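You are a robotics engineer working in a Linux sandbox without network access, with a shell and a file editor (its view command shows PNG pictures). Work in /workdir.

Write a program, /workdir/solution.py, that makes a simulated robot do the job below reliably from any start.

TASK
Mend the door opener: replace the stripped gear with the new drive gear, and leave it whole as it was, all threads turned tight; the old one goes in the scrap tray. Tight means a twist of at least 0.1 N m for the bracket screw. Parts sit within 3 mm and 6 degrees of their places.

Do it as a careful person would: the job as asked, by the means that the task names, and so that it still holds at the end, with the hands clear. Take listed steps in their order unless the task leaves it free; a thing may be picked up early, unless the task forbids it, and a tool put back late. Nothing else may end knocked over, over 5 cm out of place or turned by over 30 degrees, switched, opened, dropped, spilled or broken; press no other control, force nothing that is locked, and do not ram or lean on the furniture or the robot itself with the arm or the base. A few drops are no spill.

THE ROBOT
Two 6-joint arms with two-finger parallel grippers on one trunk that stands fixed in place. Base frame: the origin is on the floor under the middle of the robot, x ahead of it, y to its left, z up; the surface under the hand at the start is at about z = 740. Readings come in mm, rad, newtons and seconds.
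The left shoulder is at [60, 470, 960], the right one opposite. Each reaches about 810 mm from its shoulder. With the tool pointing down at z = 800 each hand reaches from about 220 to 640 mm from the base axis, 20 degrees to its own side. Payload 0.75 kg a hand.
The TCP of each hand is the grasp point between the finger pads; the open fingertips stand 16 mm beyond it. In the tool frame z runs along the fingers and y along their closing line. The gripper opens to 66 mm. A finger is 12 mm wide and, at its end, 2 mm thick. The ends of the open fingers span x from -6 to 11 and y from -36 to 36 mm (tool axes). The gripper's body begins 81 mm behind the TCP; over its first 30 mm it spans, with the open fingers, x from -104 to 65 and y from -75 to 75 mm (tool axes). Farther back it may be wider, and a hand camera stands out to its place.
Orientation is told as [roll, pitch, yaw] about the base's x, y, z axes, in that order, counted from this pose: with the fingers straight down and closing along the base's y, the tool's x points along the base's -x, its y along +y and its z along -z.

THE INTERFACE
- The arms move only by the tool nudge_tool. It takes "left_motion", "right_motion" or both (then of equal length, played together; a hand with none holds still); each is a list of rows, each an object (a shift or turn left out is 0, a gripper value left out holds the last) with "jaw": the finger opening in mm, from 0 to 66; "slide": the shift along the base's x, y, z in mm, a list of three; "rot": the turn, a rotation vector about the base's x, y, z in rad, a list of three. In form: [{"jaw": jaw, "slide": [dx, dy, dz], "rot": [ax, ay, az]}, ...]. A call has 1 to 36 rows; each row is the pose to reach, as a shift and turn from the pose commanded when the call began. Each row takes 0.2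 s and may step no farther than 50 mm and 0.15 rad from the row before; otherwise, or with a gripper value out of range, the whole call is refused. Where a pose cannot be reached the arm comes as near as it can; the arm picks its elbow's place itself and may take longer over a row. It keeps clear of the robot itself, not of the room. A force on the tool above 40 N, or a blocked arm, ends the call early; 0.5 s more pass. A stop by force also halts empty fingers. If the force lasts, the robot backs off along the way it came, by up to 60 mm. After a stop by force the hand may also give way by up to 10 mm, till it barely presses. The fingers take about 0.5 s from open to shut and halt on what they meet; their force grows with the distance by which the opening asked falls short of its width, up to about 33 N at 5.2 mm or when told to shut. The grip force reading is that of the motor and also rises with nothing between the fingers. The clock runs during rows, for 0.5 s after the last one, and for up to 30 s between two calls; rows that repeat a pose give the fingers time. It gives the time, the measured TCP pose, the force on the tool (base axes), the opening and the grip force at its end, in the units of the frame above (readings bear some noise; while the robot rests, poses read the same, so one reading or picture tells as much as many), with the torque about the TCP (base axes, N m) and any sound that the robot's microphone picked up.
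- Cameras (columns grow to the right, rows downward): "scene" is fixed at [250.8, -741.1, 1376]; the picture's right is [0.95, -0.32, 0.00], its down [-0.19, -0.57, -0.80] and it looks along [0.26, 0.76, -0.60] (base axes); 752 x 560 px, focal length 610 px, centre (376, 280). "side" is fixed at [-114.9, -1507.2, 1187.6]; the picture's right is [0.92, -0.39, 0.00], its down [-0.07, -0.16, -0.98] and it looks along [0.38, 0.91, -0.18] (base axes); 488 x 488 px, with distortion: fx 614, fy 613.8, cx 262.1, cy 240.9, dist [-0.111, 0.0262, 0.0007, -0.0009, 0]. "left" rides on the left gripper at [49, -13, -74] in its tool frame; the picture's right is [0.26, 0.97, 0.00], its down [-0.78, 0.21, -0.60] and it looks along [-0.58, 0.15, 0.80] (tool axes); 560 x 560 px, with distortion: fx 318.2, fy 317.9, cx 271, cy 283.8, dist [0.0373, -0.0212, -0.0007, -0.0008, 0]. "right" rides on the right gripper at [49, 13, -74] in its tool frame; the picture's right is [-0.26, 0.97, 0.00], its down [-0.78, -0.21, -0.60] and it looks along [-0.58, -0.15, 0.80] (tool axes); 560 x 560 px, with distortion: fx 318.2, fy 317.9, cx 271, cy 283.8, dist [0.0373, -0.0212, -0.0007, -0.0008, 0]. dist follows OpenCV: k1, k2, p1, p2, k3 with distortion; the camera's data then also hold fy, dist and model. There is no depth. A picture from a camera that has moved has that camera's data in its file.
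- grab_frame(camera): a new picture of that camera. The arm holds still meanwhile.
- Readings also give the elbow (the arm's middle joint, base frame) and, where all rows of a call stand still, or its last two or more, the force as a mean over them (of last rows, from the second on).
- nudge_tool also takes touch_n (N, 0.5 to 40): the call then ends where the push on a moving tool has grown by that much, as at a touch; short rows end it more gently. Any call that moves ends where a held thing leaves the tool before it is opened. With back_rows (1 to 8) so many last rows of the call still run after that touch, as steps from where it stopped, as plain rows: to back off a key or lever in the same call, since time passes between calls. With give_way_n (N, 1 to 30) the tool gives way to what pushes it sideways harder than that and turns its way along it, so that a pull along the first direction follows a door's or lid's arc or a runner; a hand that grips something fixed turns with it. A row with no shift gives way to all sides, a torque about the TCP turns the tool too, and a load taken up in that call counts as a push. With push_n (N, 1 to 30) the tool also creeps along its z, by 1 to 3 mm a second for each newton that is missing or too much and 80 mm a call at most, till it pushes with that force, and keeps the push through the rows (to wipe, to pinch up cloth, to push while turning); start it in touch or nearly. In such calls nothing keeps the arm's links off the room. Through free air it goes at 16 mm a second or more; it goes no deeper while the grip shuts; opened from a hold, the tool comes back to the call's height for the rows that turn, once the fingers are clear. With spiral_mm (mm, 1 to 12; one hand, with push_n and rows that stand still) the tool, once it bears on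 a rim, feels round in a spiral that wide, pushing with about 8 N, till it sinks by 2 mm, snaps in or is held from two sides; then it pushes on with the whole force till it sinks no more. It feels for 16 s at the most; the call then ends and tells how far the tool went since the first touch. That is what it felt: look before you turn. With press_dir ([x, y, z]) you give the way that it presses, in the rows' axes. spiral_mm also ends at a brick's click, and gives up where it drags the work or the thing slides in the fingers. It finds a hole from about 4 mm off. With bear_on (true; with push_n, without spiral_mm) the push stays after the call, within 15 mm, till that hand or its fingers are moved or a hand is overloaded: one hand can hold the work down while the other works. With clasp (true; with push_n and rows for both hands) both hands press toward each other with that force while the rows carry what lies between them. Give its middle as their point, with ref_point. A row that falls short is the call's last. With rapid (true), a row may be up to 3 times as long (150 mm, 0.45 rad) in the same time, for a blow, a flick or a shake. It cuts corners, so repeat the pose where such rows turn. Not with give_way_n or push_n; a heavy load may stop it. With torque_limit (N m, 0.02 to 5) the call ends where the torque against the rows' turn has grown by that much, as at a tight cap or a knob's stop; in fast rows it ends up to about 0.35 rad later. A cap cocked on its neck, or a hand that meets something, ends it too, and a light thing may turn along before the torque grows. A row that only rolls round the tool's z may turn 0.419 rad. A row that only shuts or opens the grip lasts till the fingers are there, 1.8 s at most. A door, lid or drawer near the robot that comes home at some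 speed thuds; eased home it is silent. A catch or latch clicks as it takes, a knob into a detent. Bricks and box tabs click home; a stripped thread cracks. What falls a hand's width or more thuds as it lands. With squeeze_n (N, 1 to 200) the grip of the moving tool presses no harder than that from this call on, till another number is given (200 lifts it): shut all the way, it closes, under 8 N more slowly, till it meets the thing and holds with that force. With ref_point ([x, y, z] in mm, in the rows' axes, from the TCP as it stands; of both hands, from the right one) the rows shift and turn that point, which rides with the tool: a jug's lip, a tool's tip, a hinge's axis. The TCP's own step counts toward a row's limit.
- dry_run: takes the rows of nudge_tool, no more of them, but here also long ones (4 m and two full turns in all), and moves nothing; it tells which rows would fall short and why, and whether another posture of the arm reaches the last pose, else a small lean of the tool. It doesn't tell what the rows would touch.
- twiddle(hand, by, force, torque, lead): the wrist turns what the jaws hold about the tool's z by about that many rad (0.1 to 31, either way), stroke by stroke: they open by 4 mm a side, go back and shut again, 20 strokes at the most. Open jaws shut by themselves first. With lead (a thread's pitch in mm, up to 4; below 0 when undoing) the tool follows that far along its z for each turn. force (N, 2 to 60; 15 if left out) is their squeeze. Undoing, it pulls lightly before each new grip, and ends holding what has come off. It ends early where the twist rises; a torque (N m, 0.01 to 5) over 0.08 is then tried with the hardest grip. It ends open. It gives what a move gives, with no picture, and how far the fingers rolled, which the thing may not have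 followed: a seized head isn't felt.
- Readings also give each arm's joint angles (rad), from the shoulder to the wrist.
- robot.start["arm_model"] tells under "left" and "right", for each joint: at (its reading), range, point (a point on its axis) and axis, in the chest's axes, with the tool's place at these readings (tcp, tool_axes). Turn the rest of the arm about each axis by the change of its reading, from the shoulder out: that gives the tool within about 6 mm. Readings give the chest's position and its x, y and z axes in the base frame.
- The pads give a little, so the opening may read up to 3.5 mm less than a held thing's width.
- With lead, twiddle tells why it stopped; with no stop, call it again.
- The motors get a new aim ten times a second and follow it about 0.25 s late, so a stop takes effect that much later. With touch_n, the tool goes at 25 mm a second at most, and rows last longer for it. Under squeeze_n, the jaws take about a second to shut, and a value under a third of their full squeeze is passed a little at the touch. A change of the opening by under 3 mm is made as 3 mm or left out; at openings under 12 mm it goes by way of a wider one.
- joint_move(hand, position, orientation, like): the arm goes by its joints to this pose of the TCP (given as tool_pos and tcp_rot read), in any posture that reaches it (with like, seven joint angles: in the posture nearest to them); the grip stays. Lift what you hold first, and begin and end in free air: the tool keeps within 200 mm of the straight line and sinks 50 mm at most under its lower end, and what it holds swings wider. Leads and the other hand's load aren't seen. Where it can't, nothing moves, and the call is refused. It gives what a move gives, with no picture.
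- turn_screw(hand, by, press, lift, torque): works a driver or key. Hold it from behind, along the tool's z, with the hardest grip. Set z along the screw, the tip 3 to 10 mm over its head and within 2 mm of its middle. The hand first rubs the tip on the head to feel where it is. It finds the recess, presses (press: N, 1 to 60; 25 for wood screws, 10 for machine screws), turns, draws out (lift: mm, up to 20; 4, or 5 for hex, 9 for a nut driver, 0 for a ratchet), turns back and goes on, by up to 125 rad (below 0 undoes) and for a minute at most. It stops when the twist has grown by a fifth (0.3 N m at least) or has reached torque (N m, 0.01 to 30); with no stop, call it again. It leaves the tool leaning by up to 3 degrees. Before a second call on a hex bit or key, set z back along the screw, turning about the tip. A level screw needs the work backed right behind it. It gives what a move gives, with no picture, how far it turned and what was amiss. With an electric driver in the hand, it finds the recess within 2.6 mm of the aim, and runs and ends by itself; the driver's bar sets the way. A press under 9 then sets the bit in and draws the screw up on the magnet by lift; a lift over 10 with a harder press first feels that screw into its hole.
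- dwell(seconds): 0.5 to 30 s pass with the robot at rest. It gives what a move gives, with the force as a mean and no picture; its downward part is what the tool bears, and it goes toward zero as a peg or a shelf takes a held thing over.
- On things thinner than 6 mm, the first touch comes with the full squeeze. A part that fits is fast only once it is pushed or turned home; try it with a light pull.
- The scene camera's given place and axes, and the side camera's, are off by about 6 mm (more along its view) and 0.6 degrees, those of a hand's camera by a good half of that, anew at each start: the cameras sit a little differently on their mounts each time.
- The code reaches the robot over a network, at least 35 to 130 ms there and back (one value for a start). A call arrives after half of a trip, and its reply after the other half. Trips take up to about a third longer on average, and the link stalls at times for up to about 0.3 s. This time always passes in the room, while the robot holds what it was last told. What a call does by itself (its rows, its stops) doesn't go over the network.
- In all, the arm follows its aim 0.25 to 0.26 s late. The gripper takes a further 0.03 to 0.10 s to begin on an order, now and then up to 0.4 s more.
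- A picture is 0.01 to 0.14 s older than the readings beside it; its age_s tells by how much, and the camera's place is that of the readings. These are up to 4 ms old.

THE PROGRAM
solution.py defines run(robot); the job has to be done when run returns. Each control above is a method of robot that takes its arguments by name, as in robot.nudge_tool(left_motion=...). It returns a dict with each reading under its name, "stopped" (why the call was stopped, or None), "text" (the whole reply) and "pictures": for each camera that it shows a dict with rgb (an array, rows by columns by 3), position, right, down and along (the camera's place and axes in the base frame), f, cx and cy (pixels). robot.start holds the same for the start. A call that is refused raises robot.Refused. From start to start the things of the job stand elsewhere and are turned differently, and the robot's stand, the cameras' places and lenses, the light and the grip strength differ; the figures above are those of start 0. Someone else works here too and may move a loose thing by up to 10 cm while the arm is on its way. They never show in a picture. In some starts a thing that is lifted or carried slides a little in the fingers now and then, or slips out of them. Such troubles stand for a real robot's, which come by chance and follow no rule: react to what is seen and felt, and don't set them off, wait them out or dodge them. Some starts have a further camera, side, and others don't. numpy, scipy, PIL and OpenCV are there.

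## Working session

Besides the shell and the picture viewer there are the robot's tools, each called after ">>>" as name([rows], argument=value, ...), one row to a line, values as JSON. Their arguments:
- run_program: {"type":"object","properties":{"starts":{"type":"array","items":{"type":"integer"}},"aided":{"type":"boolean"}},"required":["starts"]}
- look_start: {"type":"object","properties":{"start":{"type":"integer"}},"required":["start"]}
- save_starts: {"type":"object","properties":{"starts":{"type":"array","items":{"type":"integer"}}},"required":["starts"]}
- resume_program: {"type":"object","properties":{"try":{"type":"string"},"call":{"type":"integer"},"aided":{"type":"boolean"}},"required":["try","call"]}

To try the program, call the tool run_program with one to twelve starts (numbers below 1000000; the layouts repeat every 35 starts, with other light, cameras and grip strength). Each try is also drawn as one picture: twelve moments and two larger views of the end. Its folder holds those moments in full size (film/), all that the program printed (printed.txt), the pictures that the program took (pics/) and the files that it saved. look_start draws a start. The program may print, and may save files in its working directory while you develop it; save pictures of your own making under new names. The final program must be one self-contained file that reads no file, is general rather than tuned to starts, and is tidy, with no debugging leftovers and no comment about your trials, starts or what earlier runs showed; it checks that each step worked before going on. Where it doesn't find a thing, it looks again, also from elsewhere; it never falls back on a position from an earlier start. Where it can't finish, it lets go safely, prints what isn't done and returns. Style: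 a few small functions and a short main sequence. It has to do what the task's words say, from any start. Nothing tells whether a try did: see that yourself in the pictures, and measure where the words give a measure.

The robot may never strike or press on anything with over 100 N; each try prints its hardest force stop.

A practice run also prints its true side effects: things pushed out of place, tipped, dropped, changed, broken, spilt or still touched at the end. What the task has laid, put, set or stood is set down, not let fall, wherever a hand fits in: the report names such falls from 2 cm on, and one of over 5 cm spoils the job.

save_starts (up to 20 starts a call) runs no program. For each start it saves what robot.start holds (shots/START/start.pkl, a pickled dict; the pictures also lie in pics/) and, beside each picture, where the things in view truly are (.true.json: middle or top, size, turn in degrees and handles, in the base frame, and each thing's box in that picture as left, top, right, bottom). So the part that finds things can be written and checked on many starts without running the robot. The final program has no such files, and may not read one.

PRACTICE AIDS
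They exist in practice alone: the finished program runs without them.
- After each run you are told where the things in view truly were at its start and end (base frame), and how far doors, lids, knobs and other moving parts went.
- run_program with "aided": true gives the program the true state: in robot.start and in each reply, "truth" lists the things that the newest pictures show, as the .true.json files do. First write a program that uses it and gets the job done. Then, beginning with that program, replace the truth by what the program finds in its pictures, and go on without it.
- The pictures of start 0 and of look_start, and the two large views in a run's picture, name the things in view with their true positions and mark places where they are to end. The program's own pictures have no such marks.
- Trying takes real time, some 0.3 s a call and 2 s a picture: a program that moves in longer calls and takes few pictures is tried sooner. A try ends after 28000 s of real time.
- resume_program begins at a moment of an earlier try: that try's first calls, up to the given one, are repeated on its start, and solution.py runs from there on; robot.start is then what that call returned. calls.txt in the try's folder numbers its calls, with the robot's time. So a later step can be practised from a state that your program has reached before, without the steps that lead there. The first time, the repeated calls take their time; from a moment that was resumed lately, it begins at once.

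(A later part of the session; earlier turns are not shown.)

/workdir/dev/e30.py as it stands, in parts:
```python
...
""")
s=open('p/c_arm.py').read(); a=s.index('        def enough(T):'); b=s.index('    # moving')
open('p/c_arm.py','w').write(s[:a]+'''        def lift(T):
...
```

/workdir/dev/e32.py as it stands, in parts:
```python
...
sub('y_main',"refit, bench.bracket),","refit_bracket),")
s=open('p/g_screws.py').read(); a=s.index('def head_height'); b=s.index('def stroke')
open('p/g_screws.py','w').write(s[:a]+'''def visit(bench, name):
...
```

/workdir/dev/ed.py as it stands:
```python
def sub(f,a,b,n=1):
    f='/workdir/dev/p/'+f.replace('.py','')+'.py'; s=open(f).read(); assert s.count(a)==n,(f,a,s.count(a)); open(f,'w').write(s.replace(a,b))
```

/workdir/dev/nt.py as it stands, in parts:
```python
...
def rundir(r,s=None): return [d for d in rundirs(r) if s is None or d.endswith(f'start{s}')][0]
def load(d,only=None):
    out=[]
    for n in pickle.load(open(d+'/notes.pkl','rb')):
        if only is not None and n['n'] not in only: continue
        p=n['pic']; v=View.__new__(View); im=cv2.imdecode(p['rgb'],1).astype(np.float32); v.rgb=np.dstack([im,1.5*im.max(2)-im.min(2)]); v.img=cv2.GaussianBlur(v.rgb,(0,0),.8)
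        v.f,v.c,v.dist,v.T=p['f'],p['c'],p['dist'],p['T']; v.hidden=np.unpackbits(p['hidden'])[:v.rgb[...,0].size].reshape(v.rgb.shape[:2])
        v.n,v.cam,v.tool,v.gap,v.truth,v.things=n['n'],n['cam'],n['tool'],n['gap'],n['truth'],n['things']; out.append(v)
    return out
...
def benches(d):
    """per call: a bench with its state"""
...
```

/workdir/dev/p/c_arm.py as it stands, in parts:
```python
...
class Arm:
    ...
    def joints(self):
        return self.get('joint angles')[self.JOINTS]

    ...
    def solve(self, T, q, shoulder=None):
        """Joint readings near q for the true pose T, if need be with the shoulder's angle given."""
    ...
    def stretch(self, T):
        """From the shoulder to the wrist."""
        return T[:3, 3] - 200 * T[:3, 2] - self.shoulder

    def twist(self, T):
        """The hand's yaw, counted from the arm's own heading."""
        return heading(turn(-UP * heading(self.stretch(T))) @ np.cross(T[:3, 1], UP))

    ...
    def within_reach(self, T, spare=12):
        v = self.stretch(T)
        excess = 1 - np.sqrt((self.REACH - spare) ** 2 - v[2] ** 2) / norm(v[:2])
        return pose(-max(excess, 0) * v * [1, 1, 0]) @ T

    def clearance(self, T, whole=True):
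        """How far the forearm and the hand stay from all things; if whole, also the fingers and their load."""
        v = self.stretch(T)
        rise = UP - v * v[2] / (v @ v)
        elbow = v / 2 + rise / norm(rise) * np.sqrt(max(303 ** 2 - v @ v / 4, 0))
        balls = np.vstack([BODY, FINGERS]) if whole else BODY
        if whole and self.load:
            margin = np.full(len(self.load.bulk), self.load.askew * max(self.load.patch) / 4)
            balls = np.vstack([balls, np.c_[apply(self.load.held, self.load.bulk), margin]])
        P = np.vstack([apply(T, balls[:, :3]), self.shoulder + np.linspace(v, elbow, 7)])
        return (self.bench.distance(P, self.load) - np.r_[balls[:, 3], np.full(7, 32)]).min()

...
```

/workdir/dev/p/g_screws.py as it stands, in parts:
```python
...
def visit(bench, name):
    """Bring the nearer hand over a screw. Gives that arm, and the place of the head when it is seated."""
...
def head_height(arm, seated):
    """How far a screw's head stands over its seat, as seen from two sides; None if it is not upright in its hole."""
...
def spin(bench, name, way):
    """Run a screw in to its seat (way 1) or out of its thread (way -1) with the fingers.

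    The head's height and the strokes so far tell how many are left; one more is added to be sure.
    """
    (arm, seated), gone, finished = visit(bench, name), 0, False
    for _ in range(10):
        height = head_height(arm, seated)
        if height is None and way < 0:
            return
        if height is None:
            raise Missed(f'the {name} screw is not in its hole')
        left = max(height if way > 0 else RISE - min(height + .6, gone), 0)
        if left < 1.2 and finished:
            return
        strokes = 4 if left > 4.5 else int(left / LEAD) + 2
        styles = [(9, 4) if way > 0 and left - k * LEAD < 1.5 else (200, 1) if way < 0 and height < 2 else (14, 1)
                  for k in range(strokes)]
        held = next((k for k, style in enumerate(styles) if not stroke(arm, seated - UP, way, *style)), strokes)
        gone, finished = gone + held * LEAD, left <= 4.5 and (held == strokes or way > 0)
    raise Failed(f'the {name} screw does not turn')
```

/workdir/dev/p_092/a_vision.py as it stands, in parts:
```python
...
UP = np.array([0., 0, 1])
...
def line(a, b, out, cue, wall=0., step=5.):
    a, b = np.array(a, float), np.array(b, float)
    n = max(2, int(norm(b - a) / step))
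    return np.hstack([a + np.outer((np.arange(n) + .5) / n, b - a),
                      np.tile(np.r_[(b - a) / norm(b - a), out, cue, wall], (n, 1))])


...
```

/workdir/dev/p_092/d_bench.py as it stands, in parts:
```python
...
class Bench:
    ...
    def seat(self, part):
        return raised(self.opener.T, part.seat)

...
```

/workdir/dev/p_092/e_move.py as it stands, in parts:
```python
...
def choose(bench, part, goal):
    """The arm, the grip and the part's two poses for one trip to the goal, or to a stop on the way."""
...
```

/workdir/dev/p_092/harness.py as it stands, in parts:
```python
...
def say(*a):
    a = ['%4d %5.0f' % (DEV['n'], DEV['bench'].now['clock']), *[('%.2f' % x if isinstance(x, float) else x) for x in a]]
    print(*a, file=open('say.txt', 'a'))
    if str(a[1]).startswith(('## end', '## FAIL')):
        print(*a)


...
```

```bash
cd /workdir/runs/092_start421; awk '/## /{on=($4==7)} on' say.txt | grep -v "  land \[" | cut -c1-230 | head -120
```

```text
 398   629 ## 7 fit the new gear
 398   629 free spot new gear 47.75 [294.  92. 740.]
 398   629 choose new gear left cost 56.49 tilt 32.09 [379. 202. 740.] 0.00 36 [452. -81. 774.] 0.00 16
 399   632   route right [ 609. -291.  814.] [array([ 553., -311.,  899.]), array([ 506., -328.,  968.]), array([ 469., -341.,  998.])] [ 300. -400. 1060.]
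 403   642   route left [ 297.  402. 1066.] [] [376. 204. 812.]
 406   646   locate left [ 8.16 -3.51 -2.51] [ 0.56  0.03 -0.05] 0.71 [1.43 2.11 1.84]
 406   646 spot new gear [  6.79 -13.37  -0.07] [-0.04 -0.15 -0.  ] 0.83
 414   657 pinched new gear [-5.05  9.63 -0.93] 26.4 [-1.9  2.5 16. ]
 415   658 STOPPED True [377.73 200.56 770.54] 26.4
 416   659    ease [ -4.65   9.72 -34.64] [ 0.3 -1.4  3.3]
 417   661 STOPPED True [384.38 198.77 774.38] 25.6
 418   663     rock [-12.74   5.92 -34.45] [1.3 1.8 9. ]
 419   664 STOPPED True [368.52 194.76 770.99] 25.4
 420   665    ease [-18.07  -1.45 -34.17] [ 2.5 -0.7  4. ]
 421   666 STOPPED True [364.33 188.99 771.3 ] 25.4
 422   667     rock [-21.36  -5.81 -33.89] [ 1.9 -2.1  1. ]
 423   670    ease [-15.71  -1.86 -27.04] [ 3.2 -3.8 -5.7]
 424   670 STOPPED True [367.05 189.1  778.42] 25.4
 425   672    ease [-18.01  -0.04 -28.49] [ 2.3 -0.4  0.9]
 426   673 STOPPED True [364.72 191.1  776.91] 25.4
 427   674     rock [-20.64   1.36 -30.4 ] [ 2.4 -0.8 -0.2]
 428   676    ease [-12.15  -1.1  -22.62] [-0.9 -1.5 -5.6]
 429   677 STOPPED True [371.14 188.9  784.01] 25.4
 430   679    ease [-14.51   1.02 -24.02] [ 2.1 -0.1  0.1]
 431   680 STOPPED True [368.24 192.03 781.39] 25.4
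 432   681     rock [-18.8    3.64 -26.75] [ 1.1 -0.6 -0.5]
 433   684    ease [-10.38  -4.37 -16.32] [-0.5 -3.5 -2.7]
 434   684 STOPPED True [372.72 186.62 789.52] 25.4
 435   686    ease [-13.12  -1.74 -18.06] [0.5 0.9 0.4]
 436   689 STOPPED True [373.98 181.46 790.28] 25.2
 437   691     rock [-12.83  -5.76 -18.67] [ 0.8 -0.8 -1. ]
 438   694    ease [-7.81 -8.85 -5.37] [ 2.2 -2.9 -3.1]
 439   696    ease [ -8.24 -12.71   4.18] [ 2.2 -3.2 -3.8]
 439   696   route left [375. 178. 810.] [array([375., 178., 834.]), array([388., 134., 866.]), array([401.,  89., 883.]), array([437., -34., 913.]), array([450., -78., 914.])] [450. -78. 906.]
 447   711   locate left [-2.57 -1.9   1.24] [-0.46  0.43 -0.1 ] 0.98 [0.89 1.01 0.86]
 447   711 in hand new gear [-1.18 -0.03  2.1 ] [-0.04 -1.59  0.02] 0.79 at [ 428.67 -113.47  874.79] 25.2
 458   725     landed [-2.41 -1.36 -1.64] [-3.3  4.8  0.2] 7
 458   725 pressed [-1.75 -1.88 79.31] [-3.3  4.8  0.2]
 461   728   locate left [-1.34 -0.49 -0.28] [ 0.06 -0.05 -0.24] 0.95 [0.4  0.36 0.43]
 461   728 in hand new gear [-0.86  0.03  0.76] [-0.07 -1.57  0.04] 0.81 at [445.63 -85.46 868.57] 25.2
 461   728 MISSED the new gear does not go down
 461   728 choose new gear left cost 28.49 tilt 32.09 [452. -81. 774.] 0.00 16
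 461   728   route left [436. -70. 900.] [] [450. -78. 906.]
 464   731   locate left [ 0.25 -0.04  0.06] [-0.03 -0.05  0.02] 0.97 [0.47 0.47 0.47]
 464   731 in hand new gear [-0.37  0.03  0.28] [-0.06 -0.57  0.03] 0.82 at [453.06 -97.92 870.86] 25.2
 477   748     landed [-0.24  0.95 -4.59] [-1.8  3.4  1.3] 9
 477   748 pressed [ 0.2   0.17 76.44] [-1.8  3.4  1.3]
 480   750   locate left [-0.34 -0.15 -0.03] [ 0.01  0.01 -0.05] 0.93 [0.33 0.34 0.42]
 480   750 in hand new gear [-0.54  0.06  0.21] [-0.08 -0.97  0.04] 0.76 at [450.34 -82.05 871.54] 25.2
 480   750 MISSED the new gear does not go down
 480   750   route left [439. -66. 903.] [] [ 341.   41. 1030.]
 483   755   locate left [1.29 0.56 1.5 ] [-0.15 -0.13  0.32] 0.97 [1.49 1.46 1.89]
 483   755 choose new gear left cost 28.49 tilt 32.09 [452. -81. 774.] 0.00 16
 483   755   route left [ 342.   40. 1034.] [] [450. -78. 906.]
 486   760   locate left [-1.16 -0.19 -1.65] [ 0.11  0.03 -0.09] 0.94 [1.   1.08 0.74]
 486   760 in hand new gear [ 0.01  0.07 -0.12] [-0.08 -0.11  0.03] 0.74 at [457.57 -94.07 871.22] 25.2
 498   776     landed [-0.43  0.56 -2.67] [-4.9  6.5  0.9] 10
 498   776 pressed [ 1.26  0.09 78.14] [-4.9  6.5  0.9]
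 501   779   locate left [-0.58  0.03 -0.17] [ 0.14 -0.01 -0.08] 0.96 [0.39 0.38 0.4 ]
 501   779 in hand new gear [-0.13  0.05  0.04] [-0.07 -0.2   0.03] 0.74 at [450.81 -81.3  873.48] 25.2
 501   779 MISSED the new gear does not go down
 501   779 free spot new gear 42.34 [ 306. -160.  740.]
 501   779 choose new gear left cost 28.54 tilt 32.09 [ 306. -160.  740.] 0.00 21
 501   779   route left [439. -65. 904.] [array([439., -65., 912.]), array([431., -71., 922.]), array([392., -97., 916.]), array([ 368., -114.,  898.])] [ 305. -157.  802.]
 508   788   locate left [-1.41 -0.85  0.35] [-0.01 -0.03 -0.13] 0.70 [0.62 0.63 0.54]
 508   788 in hand new gear [-0.13  0.01  0.19] [-0.04  0.17  0.02] 0.74 at [ 309.75 -176.63  772.75] 25.2
 510   793    ease [-0.63 -0.87 18.77] [ 0.4 -1.7  2.9]
 511   795    ease [-0.73 -0.62  7.21] [-1.6  4.1  1.4]
 512   797    ease [-0.16 -1.52  2.37] [-2.6  7.2  4.6]
 514   798 pressed [ 0.75 -3.5   1.45] [-1.3  5.9  8.2]
 518   803   locate left [ 0.09  0.07 -0.04] [-0.   -0.01 -0.  ] 0.57 [0.66 0.72 0.65]
 518   803 spot new gear [10.36 -7.86 -4.24] [  0.22  -0.18 140.24] 0.62
 518   803 choose new gear right cost 8.32 tilt 0.00 [ 316. -168.  736.] 0.00 31 [452. -81. 774.] -0.70 12
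 519   804   route left [ 298. -145.  811.] [] [ 300.  400. 1060.]
 520   809   route right [ 296. -402. 1066.] [] [ 318. -166.  808.]
 523   814   locate right [-2.52  0.71  0.69] [-0.04  0.33 -0.02] 0.40 [0.57 1.1  1.03]
 523   814 spot new gear [-3.56  5.85  5.89] [ 0.04 -0.09 -0.  ] 0.93
 527   819 pinched new gear [-1.05 -1.01 -0.12] 28.8 [-3.4 -3.6  2.5]
 528   821    ease [ -0.92  -1.23 -21.12] [-0.7 -0.7 -4.2]
 529   823    ease [-1.17 -1.17 -8.32] [ 0.5  0.8 -5.9]
 530   825    ease [-1.51 -1.32  2.38] [ 0.5  1.  -5.5]
 530   825   route right [ 313. -162.  810.] [array([ 376., -125.,  899.]), array([ 404., -109.,  917.]), array([ 418., -101.,  918.]), array([440., -89., 916.]), array([454., -81., 909.])] [454. -81. 901.]
 538   838   locate right [ 0.15 -0.08  0.03] [-0.   -0.02  0.02] 0.83 [0.34 0.4  0.41]
 538   838 in hand new gear [-0.63 -0.05  1.01] [ 0.06 -0.57  0.  ] 1.00 at [455.09 -81.17 868.22] 28.8
 548   850     landed [ 0.7   0.48 -0.91] [1.4 1.9 2.1] 7
 549   872    seek [-0.53 -0.47  0.15] [15.1 16.5  0. ]  None
 554   876 pressed [0.77 0.53 0.15] [-4.5 -4.8  9.1]
 558   881   locate right [0.1  0.03 0.05] [0.04 0.01 0.01] 0.85 [0.3  0.37 0.28]
 558   881 spot on shaft new gear [0.25 0.73 0.05] [-0.02 -0.07 -0.  ] 0.75
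```

```bash
cd /workdir/dev; cat g18.py; python3 g18.py 092 421 404 420 left; sed -n 1,200p p/e_move.py; cat nt.py | head -60
```

```text
from nt import *
np.set_printoptions(precision=3,suppress=True,linewidth=200)
r,s,a,b=map(int,sys.argv[1:5]); h=sys.argv[5]
for n,B in benches(rundir(r,s)):
    if a<=n<=b:
        arm=getattr(B,h); q=arm.joints(); qa=arm.joints_at(arm.aim,q)
        print(n,'q',q,'q-aim',q-qa,'stretch true %.0f aim %.0f'%(norm(arm.stretch(arm.true())),norm(arm.stretch(arm.aim))))
print(arm.sag,arm.bias,arm.points,arm.axes,arm.zero)
404 q [ 0.733  0.312  2.246 -0.215  0.035  0.187] q-aim [-0.001  0.005  0.009 -0.052  0.006  0.057] stretch true 308 aim 317
405 q [ 0.733  0.312  2.244 -0.218  0.035  0.188] q-aim [-0.002  0.005  0.009 -0.001  0.006  0.004] stretch true 308 aim 317
406 q [ 0.733  0.312  2.244 -0.218  0.035  0.188] q-aim [-0.002  0.005  0.009 -0.001  0.006  0.004] stretch true 318 aim 317
407 q [ 0.754  0.342  2.234 -0.209  0.01   0.199] q-aim [-0.002  0.005  0.011 -0.297  0.007  0.299] stretch true 321 aim 321
408 q [ 0.757  0.344  2.215 -0.258  0.042  0.25 ] q-aim [-0.005  0.017  0.012  0.07  -0.006 -0.072] stretch true 325 aim 326
409 q [ 0.757  0.344  2.204 -0.269  0.059  0.26 ] q-aim [-0.006  0.015  0.01   0.061 -0.005 -0.064] stretch true 328 aim 327
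410 q [ 0.752  0.419  2.218 -0.332 -0.003  0.312] q-aim [ 0.002 -0.003 -0.01  -0.722  0.013  0.712] stretch true 325 aim 319
411 q [ 0.752  0.417  2.218 -0.337 -0.003  0.316] q-aim [ 0.     0.013 -0.015 -1.088  0.001  1.074] stretch true 324 aim 317
412 q [ 0.738  0.412  2.229 -0.351 -0.003  0.311] q-aim [ 0.004  0.009 -0.015 -1.51   0.017  1.489] stretch true 322 aim 315
413 q [ 0.738  0.412  2.229 -0.368 -0.003  0.333] q-aim [-0.019 -0.016 -0.011 -1.515  0.012  1.478] stretch true 322 aim 316
414 q [ 0.74   0.412  2.229 -0.396  0.     0.382] q-aim [-0.015 -0.016 -0.01   1.364 -0.015 -1.38 ] stretch true 322 aim 316
415 q [ 0.742  0.412  2.227 -0.396  0.     0.382] q-aim [-0.005  0.01  -0.005  2.086 -0.007 -2.106] stretch true 322 aim 318
416 q [ 0.742  0.412  2.227 -0.452  0.002  0.442] q-aim [-0.004  0.009 -0.006  2.176 -0.004 -2.191] stretch true 322 aim 318
417 q [ 0.773  0.414  2.213 -1.264  0.066  1.377] q-aim [-0.005  0.01  -0.006 -1.011  0.008  0.991] stretch true 326 aim 321
418 q [ 0.77   0.407  2.22  -0.414  0.051  0.513] q-aim [-0.009  0.002 -0.001 -0.159 -0.006  0.125] stretch true 324 aim 321
419 q [ 0.768  0.407  2.222 -0.236  0.038  0.339] q-aim [-0.005  0.01  -0.006 -1.011  0.008  0.991] stretch true 324 aim 319
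420 q [0.773 0.407 2.224 0.021 0.026 0.101] q-aim [ 0.002  0.01  -0.004 -0.823 -0.003  0.823] stretch true 323 aim 319
[-0.005  0.01  -0.006 -1.011  0.008  0.991] [-0.019  0.01  -0.036  0.021  0.037  0.019 -1.148  7.959 -3.443] [[  60.   470.   911.9]
 [  60.   470.   960. ]
 [ 177.5  302.3 1187.2]
 [ 292.   138.8 1200. ]
 [ 349.2   57.  1206.5]
 [ 348.1   58.5 1101.8]] [[ 0.     0.    -1.   ]
 [ 0.819  0.574  0.   ]
 [ 0.819  0.574  0.   ]
 [-0.572  0.817 -0.064]
 [ 0.819  0.574 -0.   ]
 [ 0.011 -0.014  1.   ]] [0.96  0.538 0.969 0.    1.653 0.955]
# ---------------------------------------------------------------- choosing a grip and a place

NEVER = 1e4  # the cost of what cannot be done


def stance(arm, part, grip, T, any_yaw):
    """The cost of holding a part at T with this grip, and the part's pose at the best yaw."""
    bench, best = arm.bench, (NEVER, T)
    ahead = heading(T[:3, 3] - arm.shoulder) - heading(-grip[:, 0])
    lift = TABLE + 130 - T[2, 3] if bench.on_shaft(T) else 40
    for option in [spun(T, ahead + yaw) for yaw in sorted(np.arange(-5, 6) * .35, key=abs)] if any_yaw else [T]:
        hand = option @ grip
        cost = (max(50 * lean(hand), 150 * lean(hand) - 56) + 4 * arm.twist(hand) ** 2
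                + .3 * max(norm(arm.stretch(hand)) - 565, 0))
        if cost < best[0] and abs(arm.twist(hand)) < 2.3 and norm(arm.stretch(raised(hand, lift))) < arm.REACH:
            room = min(arm.room(hand, False), arm.room(raised(hand, lift), False))
            if not bench.on_shaft(T) and not part.round:
                room = min(room, bench.distance(apply(option, part.bulk - UP * 15), part, bench.sprocket).min() - 8)
            best = min(best, (cost + 2 * max(15 - room, 0) + 6 * max(3 - room, 0), option), key=first)
    return best


def holds(bench, part, goal=None):
    """Ways to hold a part where it is, or at a goal: the cost, the arm, the grip and the part's pose."""
    if goal is None and part.T is None:
        return [(0, bench.holder(), part.grip, None)]
    pairs = [(bench.holder(), part.grip)] if part.T is None else itertools.product(bench.arms, part.grips())
    T, any_yaw = (part.T, part.round) if goal is None else (goal, part.round or not bench.on_shaft(goal))
    return [(cost, arm, grip, P) for arm, grip in pairs for cost, P in [stance(arm, part, grip, T, any_yaw)]]


def free_spot(bench, part, *trips):
    """The cost and pose of the best bare place for the part.

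    Each further trip to that place names a part, its height there, and the holds at the trip's other end.
    """
    inside = 2 * cv2.distanceTransform(bench.table.astype(np.uint8), cv2.DIST_L2, 3)[::6, ::6].ravel()
    P = np.c_[MAP[::6, ::6].reshape(-1, 2), np.full(len(inside), TABLE)]
    P = P[(inside > 42) & (bench.distance(P, part) > part.patch[0] / 2 + 20)]
    trips = [(thing, z, sorted(ways, key=first)) for thing, z, ways in [(part, 0, holds(bench, part)), *trips]]
    best = NEVER, None
    for p in sorted(P, key=lambda p: norm(p - bench.opener.T[:3, 3])):
        away = p - bench.opener.T[:3, 3]
        cost = norm(away) / 12 + max(away[0], 0) / 6 + sum(ways[0][0] for _, _, ways in trips)
        for thing, z, ways in trips:
            extra = NEVER
            for there, arm, grip, _ in ways:
                if there < ways[0][0] + min(extra, best[0] - cost, 30):
                    extra = min(extra, there - ways[0][0] + stance(arm, thing, grip, level(p + UP * z), True)[0])
            cost += extra
        best = min(best, (cost, level(p)), key=first)
    say('free spot', part.name, best[0], None if best[1] is None else best[1][:3, 3])  #D
    return best


def choose(bench, part, goal):
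    """The arm, the grip and the part's two poses for one trip to the goal, or to a stop on the way."""
    def cheapest(goal):
        return min(((a[0] + b[0], *a[1:], b[3]) for a, b in zip(holds(bench, part), holds(bench, part, goal))), key=first)

    cost, *way = cheapest(goal)
    if part.T is None and (cost > 90 or part.askew or part.misses % 3 == 0):
        cost, *way = cheapest(resting_place(bench, part))
    elif part.round and part.T is not None and cost > 50:
        relay, stop = free_spot(bench, part, (part, 0, holds(bench, part, goal)))
        if relay < min(cost - 10, NEVER) and norm((stop - part.T)[:3, 3]) > 30:
            cost, *way = cheapest(stop)
    say('choose', part.name, way[0].name, 'cost', cost, 'tilt', np.degrees(lean(way[1])), *[f'{T[:3, 3].round()} {way[0].twist(T @ way[1]):.2f} {way[0].clearance(T @ way[1], False):.0f}' for T in way[2:] if T is not None])  #D
    if cost >= NEVER:
        raise Failed(f'the {part.name} is out of reach')
    return way


def resting_place(bench, part, *riders):
    """A bare place for a part and the riders that are to be laid on it.

    The bracket rides on the parked sprocket, so that its screws hang free.
    """
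    if part is bench.bracket:
        return raised(bench.sprocket.T, bench.sprocket.height)
    _, place = free_spot(bench, part, *((rider, part.height, holds(bench, rider)) for rider in riders))
    if place is None:
        raise Failed(f'there is no room for the {part.name}')
    return place
import pickle,glob,sys
exec(''.join(open(f).read()+'\n' for f in sorted(glob.glob('/workdir/dev/p/[a-y]_*.py'))))
from util import sheet,truth,start
np.set_printoptions(precision=2,suppress=True,linewidth=220)
def say(*a): pass
def rundirs(r): return sorted(glob.glob(f'/workdir/runs/{r:03d}_*'))
def rundir(r,s=None): return [d for d in rundirs(r) if s is None or d.endswith(f'start{s}')][0]
def load(d,only=None):
    out=[]
    for n in pickle.load(open(d+'/notes.pkl','rb')):
        if only is not None and n['n'] not in only: continue
        p=n['pic']; v=View.__new__(View); im=cv2.imdecode(p['rgb'],1).astype(np.float32); v.rgb=np.dstack([im,1.5*im.max(2)-im.min(2)]); v.img=cv2.GaussianBlur(v.rgb,(0,0),.8)
        v.f,v.c,v.dist,v.T=p['f'],p['c'],p['dist'],p['T']; v.hidden=np.unpackbits(p['hidden'])[:v.rgb[...,0].size].reshape(v.rgb.shape[:2])
        v.n,v.cam,v.tool,v.gap,v.truth,v.things=n['n'],n['cam'],n['tool'],n['gap'],n['truth'],n['things']; out.append(v)
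    return out
def bgr(v): return v.rgb.astype(np.uint8)[...,2::-1].copy()
def draw(v,E,T,im=None,col=(0,255,0),k=1):
    im=bgr(v) if im is None else im
    for u in lay(v,E,T)[1]: cv2.circle(im,tuple(((u+.5)*k).astype(int).clip(-9999,9999)),1,col,-1)
    return im
def label(im,t): cv2.putText(im,str(t),(4,18),0,.6,(255,0,255),2); return im
def top(v,c,z,half,px=400,step=10):
    g=np.linspace(-half,half,px); X,Y=np.meshgrid(g,-g); P=np.stack([X+c[0],Y+c[1],0*X+z],-1); u=v.project(P).astype(np.float32)
    im=cv2.remap(v.rgb,u[...,0],u[...,1],cv2.INTER_CUBIC).clip(0,255).astype(np.uint8)[...,2::-1].copy()
    for a in np.arange(-(half//step)*step,half,step):
        for b in np.arange(-(half//step)*step,half,step):
            cv2.circle(im,(int((a+half)/2/half*(px-1)+.5),int((b+half)/2/half*(px-1)+.5)),2 if a==0 or b==0 else 1,(0,255,0),-1)
    return im
import zlib
def benches(d):
    """per call: a bench with its state"""
    for n,s in sorted(pickle.load(open(d+'/states.pkl','rb')).items()):
        _,_,(things,arms,loads,table,now)=pickle.loads(zlib.decompress(s))
        b=Bench.__new__(Bench); b.things=make_things(); b.__dict__.update(b.things); b.now=now; b.arms=[]
        for k,dd in things.items(): b.things[k].__dict__.update(dd)
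        for dd,l in zip(arms,loads):
            a=Arm.__new__(Arm); a.__dict__.update(dd,bench=b,load=b.things[l[0]] if l else None); b.arms.append(a)
        b.left,b.right=b.arms; b.table=np.unpackbits(table)[:MAP[...,0].size].reshape(MAP.shape[:2]).astype(bool)
        yield n,b
```

```bash
cd /workdir/dev; cat > m2.py <<'EOF'
import pickle,glob,sys,numpy as np
for d in sorted(glob.glob('/workdir/runs/0[789]*_start*')):
    n=int(d.split('/')[-1][:3])
    if n not in (79,80,81,82,83,87,92): continue
    try: L=pickle.load(open(d+'/log.pkl','rb'))
    except Exception as e: print(d,e); continue
    if n==79 and d.endswith('350'): print(type(L),L[5])
    break
EOF
python3 m2.py | cut -c1-1500; cat harness.py >/dev/null; cat p/harness.py | head -120
```

```text
<class 'list'> (6, 'joint_move', {'hand': 'right', 'position': [313.26747214867424, -162.7515534335107, 1104.0509663779153], 'orientation': [0.006451392563297256, -0.006347748832551403, 0.004024470271297256], 'like': [0.881, 0.161, 0.0, 1.25, 0.0, 1.747, 0.878]}, {'stopped': None, 'text': 'clock: 9.5\nleft_tool_pos: [297.3, 401.7, 1065.3]\nleft_tcp_rot: [-0.007, -0.014, 0.0]\nleft_ft_force: [3.7, -1.3, 1.8]\nleft_moment: [0.02, -0.06, 0.02]\nleft_finger_gap: 65.9\nleft_gripper_force: 0.1\nleft_joint angles: [0.278, -0.38, 0.0, 1.937, 0.002, 1.571, 0.278]\nleft_elbow: [6.1, 484.9, 1261.0]\nright_tool_pos: [314.0, -162.0, 1095.2]\nright_tcp_rot: [-0.014, 0.011, 0.004]\nright_ft_force: [-2.4, -2.9, -4.1]\nright_moment: [0.15, -0.1, -0.02]\nright_finger_gap: 65.9\nright_gripper_force: 0.0\nright_joint angles: [0.881, 0.161, 0.0, 1.25, 0.0, 1.751, 0.878]\nright_elbow: [128.1, -388.0, 1247.0]\nchest position: [0.1, -0.1, 960.1]\nchest axes: [[1.0, 0.0, 0.0], [0.0, 1.0, 0.0], [0.0, 0.0, 1.0]]', 'clock': 9.5, 'left_tool_pos':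 [297.3, 401.7, 1065.3], 'left_tcp_rot': [-0.007, -0.014, 0.0], 'left_ft_force': [3.7, -1.3, 1.8], 'left_moment': [0.02, -0.06, 0.02], 'left_finger_gap': 65.9, 'left_gripper_force': 0.1, 'left_joint angles': [0.278, -0.38, 0.0, 1.937, 0.002, 1.571, 0.278], 'left_elbow': [6.1, 484.9, 1261.0], 'right_tool_pos': [314.0, -162.0, 1095.2], 'right_tcp_rot': [-0.014, 0.011, 0.004], 'right_ft_force': [-2.4, -2.9, -4.1], 'right_moment': [0.15, -0.1, -0.02], 'right_finger_g


# ---- development harness
import zlib, base64, pickle, traceback, time
np.set_printoptions(precision=2, suppress=True, linewidth=220)
DEV = {}


def say(*a):
    a = ['%4d %5.0f' % (DEV['n'], DEV['bench'].now['clock']), *[('%.2f' % x if isinstance(x, float) else x) for x in a]]
    print(*a, file=open('say.txt', 'a'))
    if str(a[1]).startswith(('## end', '## FAIL')):
        print(*a)


def tell(bench, *names):
    """truth as the newest reply has it"""
    for t in DEV.get('truth', []):
        if any(n in t['name'] for n in names):
            say('   *', t['name'], t.get('centre'), t.get('yaw'), t.get('tilt'))


def run(robot):
    import copy
    states, log, notes = {}, [], []
    DEV['n'] = 0

    def keep(step):
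        b = DEV['bench']
        robot_, b.robot = b.robot, None
        now, b.now = b.now, {k: v for k, v in b.now.items() if k not in ('pictures', 'truth', 'text', 'arm_model')}
        if step >= 0 or DEV['n'] not in states:
            states[DEV['n']] = zlib.compress(pickle.dumps((step, DEV['n'], dump(b))))
        b.robot, b.now = robot_, now

    def dump(b):
        things = {k: {a: getattr(t, a) for a in ('T', 'held', 'grip', 'places', 'misses', 'fell', 'askew', 'collar') if hasattr(t, a)} for k, t in b.things.items()}
        arms = [{k: v for k, v in a.__dict__.items() if k not in ('bench', 'load', 'picture')} for a in b.arms]
        loads = [[k for k, t in b.things.items() if t is a.load] for a in b.arms]
        return things, arms, loads, np.packbits(b.table), b.now

    plain = Bench.call

    def call(self, name, **kw):
        keep(-1)
        DEV['n'] += 1
        reply = plain(self, name, **kw)
        if 'truth' in reply:
            DEV['truth'] = reply['truth']
        log.append((DEV['n'], name, kw, {k: v for k, v in reply.items() if k != 'pictures'}))
        return reply

    def note(self, arm, view):
        pic = dict(rgb=cv2.imencode('.png', view.rgb[..., :3].astype(np.uint8))[1], f=view.f, c=view.c, dist=view.dist, T=view.T,
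                   hidden=np.packbits(view.hidden))
        notes.append(dict(n=DEV['n'], cam=arm.name if arm else 'scene', pic=pic, tool=arm.true() if arm else None,
                          gap=arm.get('finger_gap') if arm else None, truth=DEV.get('truth'),
                          things={k: (t.T, t.held) for k, t in self.things.items()}))
    Bench.call, Bench.note = call, note
    plain_send = Arm.send
    rng = np.random.default_rng([int(abs(robot.start['left_tool_pos'][0]) * 10), int(abs(robot.start['right_tool_pos'][1]) * 10), DROP[3] if DROP else 0])
    DEV['rows'] = rng.integers(DROP[1], DROP[2]) if DROP else 1e9

    def send(self, steps, jaw=None, **options):
        if self.load and DROP and DEV.get('step') == DROP[0] and DEV['rows'] >= 0 and self.true()[2, 3] > DROP[4]:
            k = DEV['rows']
            DEV['rows'] -= len(steps)
            if DEV['rows'] < 0:
                steps = (list(steps) + [steps[-1]] * 3)[:k + 3]
                rows = [dict(slide=d[:3].tolist(), rot=d[3:].tolist(), **({'jaw': self.load.width + 4} if i >= k else {})) for i, d in enumerate(steps)]
                self.bench.call('nudge_tool', **{self.name + '_motion': rows})
                self.bench.call('nudge_tool', **{self.name + '_motion': [dict(jaw=0)] * 3})
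                self.sync()
                self.bench.picture('scene')
                say('DROPPED', self.load.name, 'at', self.true()[:3, 3] - self.bench.opener.T[:3, 3], [(t['name'], (t['centre'] - self.bench.opener.T[:3, 3]).round(), t.get('tilt')) for t in DEV.get('truth', []) if self.load.name.split()[-1] in t['name'] and t.get('centre')])
                self.bench.scene()
                return False
        return plain_send(self, steps, jaw, **options)
    Arm.send = send
    first = 0
    if STATE:
        first, DEV['n'], (things, arms, loads, table, now) = pickle.loads(zlib.decompress(base64.b64decode(STATE)))
        init, Arm.__init__ = Arm.__init__, lambda self, bench, name: None
        bench = Bench(robot)
        for k, d in things.items():
            bench.things[k].__dict__.update(d)
        for a, d, load in zip(bench.arms, arms, loads):
            a.__dict__.update(d, bench=bench, load=bench.things[load[0]] if load else None)
        bench.table = np.unpackbits(table)[:bench.table.size].reshape(bench.table.shape).astype(bool)
        if 'left_tool_pos' not in bench.now:
            bench.now = now
    else:
        bench = Bench(robot)
    DEV['bench'] = bench
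    k = first
    try:
        steps = plan(bench)
        for k, (text, action, *args) in enumerate(steps):
            if 0 <= first <= k < LAST and (not ONLY or k in ONLY):
                DEV['step'] = k
                keep(k)
                say('##', k, text)
                t0 = time.process_time()
                attempt(bench, action, *args)
        k = min(LAST, len(steps))
        if first >= 0: keep(k)
        say('## end', k, 'cpu', time.process_time())
        if 'extra' in globals():
            extra(bench)
    except Exception:
        print(traceback.format_exc().splitlines()[-1]); say(traceback.format_exc())
        say('## FAILED in', k)
    finally:
        pickle.dump(log, open('log.pkl', 'wb'))
        pickle.dump(notes, open('notes.pkl', 'wb'))
        pickle.dump(states, open('states.pkl', 'wb'))
```

```bash
cd /workdir/dev; cat > m2.py <<'EOF'
import pickle,glob,sys,numpy as np,re
mins=[]
for d in sorted(glob.glob('/workdir/runs/0[789]*_start*')):
    n=int(d.split('/')[-1][:3])
    if n not in (79,80,81,82,83,87,92): continue
    try: L=pickle.load(open(d+'/log.pkl','rb'))
    except Exception as e: print(d,e); continue
    steps=[(int(l.split()[0]),l.split()[3]) for l in open(d+'/say.txt') if ' ## ' in l]
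    best=(9,)
    for c,name,kw,r in L:
        for h in ('left','right'):
            if h+'_joint angles' in r:
                q=r[h+'_joint angles']
                if q[5]<best[0]: best=(q[5],c,h,[s for k,s in steps if k<=c][-1],r[h+'_tool_pos'],q[4])
    mins.append((best,d.split('/')[-1]))
mins.sort()
for m in mins[:22]: print(m)
EOF
python3 m2.py | cut -c1-200; cat p/b_things.py
```

```text
((-0.026, 430, 'left', '7', [360.3, 185.8, 783.5], 0.391), '092_start421')
((0.12, 372, 'left', '7', [482.2, 330.3, 777.7], -0.033), '083_start385')
((0.129, 387, 'left', '7', [479.8, 331.2, 777.2], 0.007), '092_start420')
((0.15, 378, 'left', '7', [482.6, 328.7, 777.0], 0.061), '082_start385')
((0.166, 373, 'left', '7', [479.9, 329.0, 775.1], 0.068), '079_start350')
((0.223, 377, 'left', '7', [503.5, 336.6, 774.4], 0.138), '087_start413')
((0.335, 409, 'left', '7', [350.3, 211.9, 773.6], -0.096), '092_start429')
((0.335, 480, 'left', '8', [411.5, 359.8, 771.2], -1.295), '092_start424')
((0.344, 383, 'left', '7', [503.7, 334.2, 776.1], 0.087), '081_start378')
((0.353, 454, 'left', '7', [446.8, 54.9, 810.1], -0.059), '082_start387')
((0.389, 548, 'left', '7', [447.8, 57.3, 805.9], -0.042), '083_start399')
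((0.396, 815, 'right', '14', [283.5, -407.3, 764.9], 0.021), '080_start373')
((0.4, 792, 'right', '13', [420.1, -324.8, 877.1], -0.45), '082_start390')
((0.408, 330, 'left', '5', [325.2, 337.4, 762.6], -0.14), '083_start398')
((0.408, 386, 'left', '7', [399.8, 275.3, 775.1], 0.023), '092_start425')
((0.41, 805, 'right', '13', [421.1, -325.0, 877.4], -0.408), '079_start355')
((0.412, 891, 'right', '13', [383.1, -233.6, 877.9], -0.087), '081_start383')
((0.415, 820, 'left', '14', [298.0, 393.9, 764.3], 0.009), '079_start354')
((0.415, 1025, 'right', '13', [343.9, -404.6, 877.1], -0.056), '092_start427')
((0.419, 42, 'left', '1', [286.7, 307.3, 759.0], 0.005), '083_start397')
((0.421, 686, 'right', '11', [389.8, -311.8, 877.9], 0.082), '081_start384')
((0.424, 829, 'right', '13', [344.0, -404.8, 873.8], -0.061), '082_start392')
# ---------------------------------------------------------------- the things
# Each frame has its origin in the middle of the thing's underside; the opener's lies under its shaft.

PLATE = np.vstack([
    line((-60.3, -90, 18), (-60.3, 200, 18), (-1, 0, 0), BLUE, 2),
    line((-60, -90.1, 18), (105, -90.1, 18), (0, -1, 0), BLUE, 2, 4),
    line((-60, 200.9, 18), (105, 200.9, 18), (0, 1, 0), BLUE, 2, 4),
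    line((105.1, -90, 48.7), (105.1, 120, 48.7), (1, 0, 0), BLUE),
    line((-75.5, -105, 13), (-75.5, 216, 13), (-1, 0, 0), WOOD, 0, 6),
    line((-75, -105.4, 13), (119, -105.4, 13), (0, -1, 0), WOOD, 0, 6),
    line((-75, 216.3, 13), (119, 216.3, 13), (0, 1, 0), WOOD, 0, 6)])
BRACKET = oblong(20, 72, 3.5, BLUE, 3.5, step=2)
BRACKET = BRACKET[abs(BRACKET[:, 1]) > 43]
POSTS = np.vstack([ring(3, 71, -LIGHT, n=12, at=(0, y)) for y in (-58, 58)])
SCREWS = {'left': (0, 58, 77.5), 'right': (0, -58, 77.5)}
HEAD = ring(5.4, 0, -BLUE, n=16)
FITTINGS = np.vstack([ring(13, 85, -BLUE), *(placed(HEAD, pose(p)) for p in SCREWS.values())])
HOLE = ring(4.5, 0, -LIGHT, n=16)
PINCH = np.array([2., 0, 10])
HOLSTER = pose((0, -60, 5))


class Thing:
    """What a thing looks like, how it is held, and where it is."""
    grain, bridge, turns, phases, sure, shown, play = .1, 6, 2, (0,), .6, .5, .14
    detail, standoff, T, held, misses, fell, askew = None, 15, None, None, 0, False, False

    def __init__(self, name, size, edges, colour, mark, **more):
        self.name, self.edges, self.colour, self.mark = name, edges, colour, np.array(mark)
        x, y, z = np.array(size) / [2, 2, 1]
        self.patch, self.height, self.boxes, self.round = size[:2], z, [(-x, -y, 0, x, y, z)], x == y
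        self.hull = turned((x, 0), (x, z / 2), (x / 2, z)) if self.round else list(itertools.product((-x, x), (-y, y), (0, z)))
        self.bulk = np.array([(a * x, b * y, 0) for a in (-1, 0, 1) for b in (-1, -.5, 0, .5, 1)
                              if not self.round or a * a + b * b < 1.3])
        self.__dict__.update(more)

    def fit(self, view, T, shift, tilt, reaches=(10, 7, 5, 3, 2, 2), axes=np.eye(3), height=0):
        """The pose near T that fits best, and how well. Shift and tilt are the doubts along and about the axes."""
        edges, grain = self.detail if self.detail and max(shift) < 5 else (self.edges, self.grain)
        view, axes = view.coarser(T[:3, 3], grain), np.kron(np.eye(2), axes)
        doubt = axes @ spread(*shift, *tilt, .1) @ axes.T
        found, good, _ = best_fit(fit(view, edges, T @ level((0, 0, 0), phase), apply(T, UP * height), doubt,
                                      reaches=reaches) for phase in self.phases)
        if self.round:
            found = found @ level((0, 0, 0), -heading((inv(T) @ found)[:, 0]))
        return found, good * min(1, view.shows(lay(view, edges, found)[1]).mean() / self.shown)

    def guesses(self, view, z):
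        """Poses at the height z that the patches of the thing's colour suggest."""
        for patch in view.patches(self.colour, z + self.mark[2], self.patch, self.bridge):
            for yaw in np.linspace(0, 2 * np.pi, 1 if self.round else self.turns, endpoint=False):
                T = patch @ level((0, 0, 0), yaw) @ pose(-self.mark)
                yield T if self.round else level(sweep(view, self.edges, T, 21, count=1)[0][:3, 3], heading(T[:, 0]))

    def search(self, view, z=TABLE, near=None, radius=np.inf):
        """The best fit of the thing, upright at the height z."""
        guesses = [T for T in self.guesses(view, z) if near is None or norm((T - near)[:2, 3]) < radius]
        if near is not None:
            guesses = [T for T in guesses if self.round or T[:2, 0] @ near[:2, 0] > 0]
            guesses += [pose((x, y, 0)) @ near for x, y in ((0, 0), (18, 18), (18, -18), (-18, 18), (-18, -18))]
        return best_fit(self.fit(view, T, (20, 20, 6), (.02, .02)) for T in guesses)

    def aslant(self, view, near):
        """The best fit of the thing, tilted any way, about the level pose near."""
        tilts = [np.zeros(3), *.4 * ring(1, 0, LIGHT, n=8)[:, :3]]
        T, _ = best_fit(self.fit(view, near @ pose(R=turn(tilt)), (8, 8, 12), (.15, .15)) for tilt in tilts)
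        return self.fit(view, T, (4, 4, 8), (.15, .15))

    def grips(self):
        """Poses of the hand in the frame of the thing: tilted more and more about the closing line."""
        ways = [(0, 1)] if self.round else [(side * np.pi / 2, sign) for side in (-1, 1) for sign in (-1, 1)]
        return [pose(UP * max(self.pinch, 4 if self.fell else -9), pointing(yaw, sign * tilt)) @ pose(-PINCH)
                for yaw, sign in ways for tilt in np.arange(0, .75 if self.round else .36, .07)]


def make_things():
    bore = ring(6.3, 30, -LIGHT, n=12)
    gear = dict(mark=(0, 0, 12), grain=1.5, seat=34, pinch=22, width=28.4,
                detail=(np.vstack([bore, ring(28.2, 13.5, -LIGHT, n=32)]), .6))
    holes = [ring(3.2, 70, -LIGHT, n=8, at=(0, y)) for y in (5, 55)]
    return dict(
        opener=Thing('opener', (40, 144, 0), np.vstack([PLATE, placed(BRACKET, pose(UP * 72))]), blue, (0, 0, 77),
                     bridge=70, sure=.5,
                     boxes=[(-76, -106, 0, 119, 217, 20), (98, -90, 0, 108, 200, 50), (0, 85, 0, 90, 200, 92),
                            (-55, 95, 0, -5, 195, 55), (-22, -72, 0, 22, 72, 82), (-25, -25, 0, 25, 25, 119)]),
        cap=Thing('shaft cap', (25, 25, 17), ring(11.45, 17, RED, 17), red, (0, 0, 12),
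                  grain=.5, seat=102, pinch=11, width=22.4),
        sprocket=Thing('sprocket', (48, 48, 17), toothed(20, 25.7, 12, 4, DARK, 4), grey, (0, 0, 3),
                       grain=.6, phases=(0, .13, .26, .39), seat=85, pinch=11.5, width=22.4),
        bracket=Thing('bracket', (40, 144, 14), BRACKET, blue, (0, 0, 5),
                      grain=.4, bridge=30, play=.02, seat=72, pinch=-1, width=39.8,
                      detail=(np.vstack([BRACKET, ring(12.9, 12.3, -BLUE, n=48)]), .4)),
        old=Thing('stripped gear', (71, 71, 30), ring(34, 13, WOOD, 13, 48), cream, **gear),
        new=Thing('new gear', (71, 71, 30), np.vstack([bore, ring(34, 13, WHITE, 13, 48)]), white, **gear),
        tray=Thing('scrap tray', (110, 130, 28), oblong(55, 65, 28, RED, 28, 14), red, (0, 0, 20), grain=1.5, turns=1,
                   shown=.4, standoff=130),
        block=Thing('screwdriver block', (70, 162, 70), np.vstack([oblong(35, 81, 70, PALE, 0, 3), *holes]), yellow,
                    (0, -60, 197), patch=(34, 34), turns=24, grain=1, sure=.7, shown=.9),
        driver=Thing('screwdriver', (44, 44, 207), None, yellow, (0, 0, 195), width=24, play=.1,
                     bulk=np.outer(np.arange(0, 200, 20), UP), hull=turned((10, 97), (16, 110), (16, 135))))
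```

```bash
cd /workdir/dev; cat > /tmp/e.py <<'EOF'
from ed import sub
sub('c_arm.py','''    def twist(self, T):''','''    def elbow(self, T):
        """From the shoulder to the elbow."""
        v = self.stretch(T)
        rise = UP - v * v[2] / (v @ v)
        return v / 2 + rise / norm(rise) * np.sqrt(max(303 ** 2 - v @ v / 4, 0))

    def crook(self, T):
        """How far the hand is bent in from the forearm's line. A straight wrist is hard to steer."""
        v = self.stretch(T)
        return ((v - self.elbow(T)) / 303 - T[:3, 2])[:2] @ v[:2] / norm(v[:2])

    def twist(self, T):''')
sub('c_arm.py','''        v = self.stretch(T)
        rise = UP - v * v[2] / (v @ v)
        elbow = v / 2 + rise / norm(rise) * np.sqrt(max(303 ** 2 - v @ v / 4, 0))
        balls =''','''        balls =''')
sub('c_arm.py','np.linspace(v, elbow, 7)','np.linspace(self.stretch(T), self.elbow(T), 7)')
sub('e_move.py','''                + .3 * max(norm(arm.stretch(hand)) - 565, 0))''','''                + .3 * max(norm(arm.stretch(hand)) - 565, 0) + 200 * max(.22 - arm.crook(hand), 0))''')
sub('g_screws.py','''    (arm, seated), gone, finished = visit(bench, name), 0, False
    for _ in range(10):
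        height = head_height(arm, seated)
''','''    (arm, seated), height, gone, finished = visit(bench, name), 0, 0, False
    for _ in range(10):
        before, height = height, head_height(arm, seated)
''')
sub('g_screws.py','''        if left < 1.2 and finished:''','''        if finished and left < (1.2 if abs(height - before) > .5 else 2.6):''')
EOF
cat ed.py; PYTHONPATH=. python3 /tmp/e.py; cat > m3.py <<'EOF'
from nt import *
import nt
def say(*a): print(*a)
nt.say=say
for r,s,c in ((92,421,398),(92,420,None),(87,413,None),(92,429,None),(81,378,None),(92,425,None)):
    d=rundir(r,s)
    if c is None: c=[int(l.split()[0]) for l in open(d+'/say.txt') if '## 7' in l][0]
    print([l[:150] for l in open(d+'/say.txt') if 'choose new' in l])
    for n,B in benches(d):
        if n==c:
            arm,grip,a,b=choose(B,B.new,B.seat(B.new))
            print(s,'crook',arm.crook(a@grip),arm.crook(b@grip),arm.solve(a@grip,arm.joints()))
EOF
python3 m3.py
```

```text
def sub(f,a,b,n=1):
    f='/workdir/dev/p/'+f.replace('.py','')+'.py'; s=open(f).read(); assert s.count(a)==n,(f,a,s.count(a)); open(f,'w').write(s.replace(a,b))
[' 398   629 choose new gear left cost 56.49 tilt 32.09 [379. 202. 740.] 0.00 36 [452. -81. 774.] 0.00 16\n', ' 461   728 choose new gear left cost 28.49 tilt 32.09 [452. -81. 774.] 0.00 16\n', ' 483   755 choose new gear left cost 28.49 tilt 32.09 [452. -81. 774.] 0.00 16\n', ' 501   779 choose new gear left cost 28.54 tilt 32.09 [ 306. -160.  740.] 0.00 21\n', ' 518   803 choose new gear right cost 8.32 tilt 0.00 [ 316. -168.  736.] 0.00 31 [452. -81. 774.] -0.70 12\n']
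free spot new gear 47.748962648925676 [294.  92. 740.]
choose new gear left cost 6.6760898147765885e-31 tilt 0.0 [379. 202. 740.] 0.00 27 [294.  92. 740.] -0.00 47
421 crook 0.7113280851916487 0.7550602382074616 [ 0.73  0.57  1.78 -0.03  0.79 -0.01]
[' 374   623 choose new gear left cost 43.10 tilt 24.06 [486. 330. 740.] 0.00 47 [450. -44. 774.] -0.00 14\n']
choose new gear left cost 43.832621614146674 tilt 24.064227395494562 [486. 330. 740.] 0.43 49 [450. -44. 774.] -0.00 14
420 crook 0.22835857133125384 0.536894910900356 [ 0.36  0.47  2.05 -0.55  0.26  0.97]
[' 368   607 choose new gear left cost 44.86 tilt 24.06 [509. 318. 740.] -0.00 49 [457. -50. 774.] -0.00 14\n']
choose new gear left cost 44.8609252417215 tilt 24.064227395494562 [509. 318. 740.] -0.00 49 [457. -50. 774.] -0.00 14
413 crook 0.22596794966279116 0.5501225523778595 [ 0.27  0.5   1.98  0.15  0.22 -0.04]
[' 401   632 choose new gear left cost 35.46 tilt 12.03 [347. 233. 740.] 0.00 39 [395. -33. 774.] -0.00 8\n']
choose new gear left cost 35.46369782157046 tilt 12.032113697747311 [347. 233. 740.] 0.00 39 [395. -33. 774.] -0.00 8
429 crook 0.35719163934476783 0.7467095603344397 [ 0.76  0.38  2.19 -0.11  0.33  0.12]
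[' 371   619 choose new gear left cost 42.06 tilt 20.05 [496. 329. 740.] 0.00 51 [444. -39. 774.] -0.00 12\n']
choose new gear left cost 42.06305408235021 tilt 20.053522829578817 [496. 329. 740.] 0.00 51 [444. -39. 774.] -0.00 12
378 crook 0.2976527847245133 0.6140976912265309 [0.28 0.51 1.95 0.08 0.33 0.05]
[' 372   606 choose new gear left cost 38.13 tilt 12.03 [402. 272. 740.] -0.00 53 [401. -41. 774.] 0.00 8\n']
choose new gear left cost 38.13162640733425 tilt 12.032113697747311 [402. 272. 740.] -0.00 53 [401. -41. 774.] 0.00 8
425 crook 0.3921940854647382 0.7592110648374754 [0.51 0.41 2.12 0.02 0.41 0.08]
```

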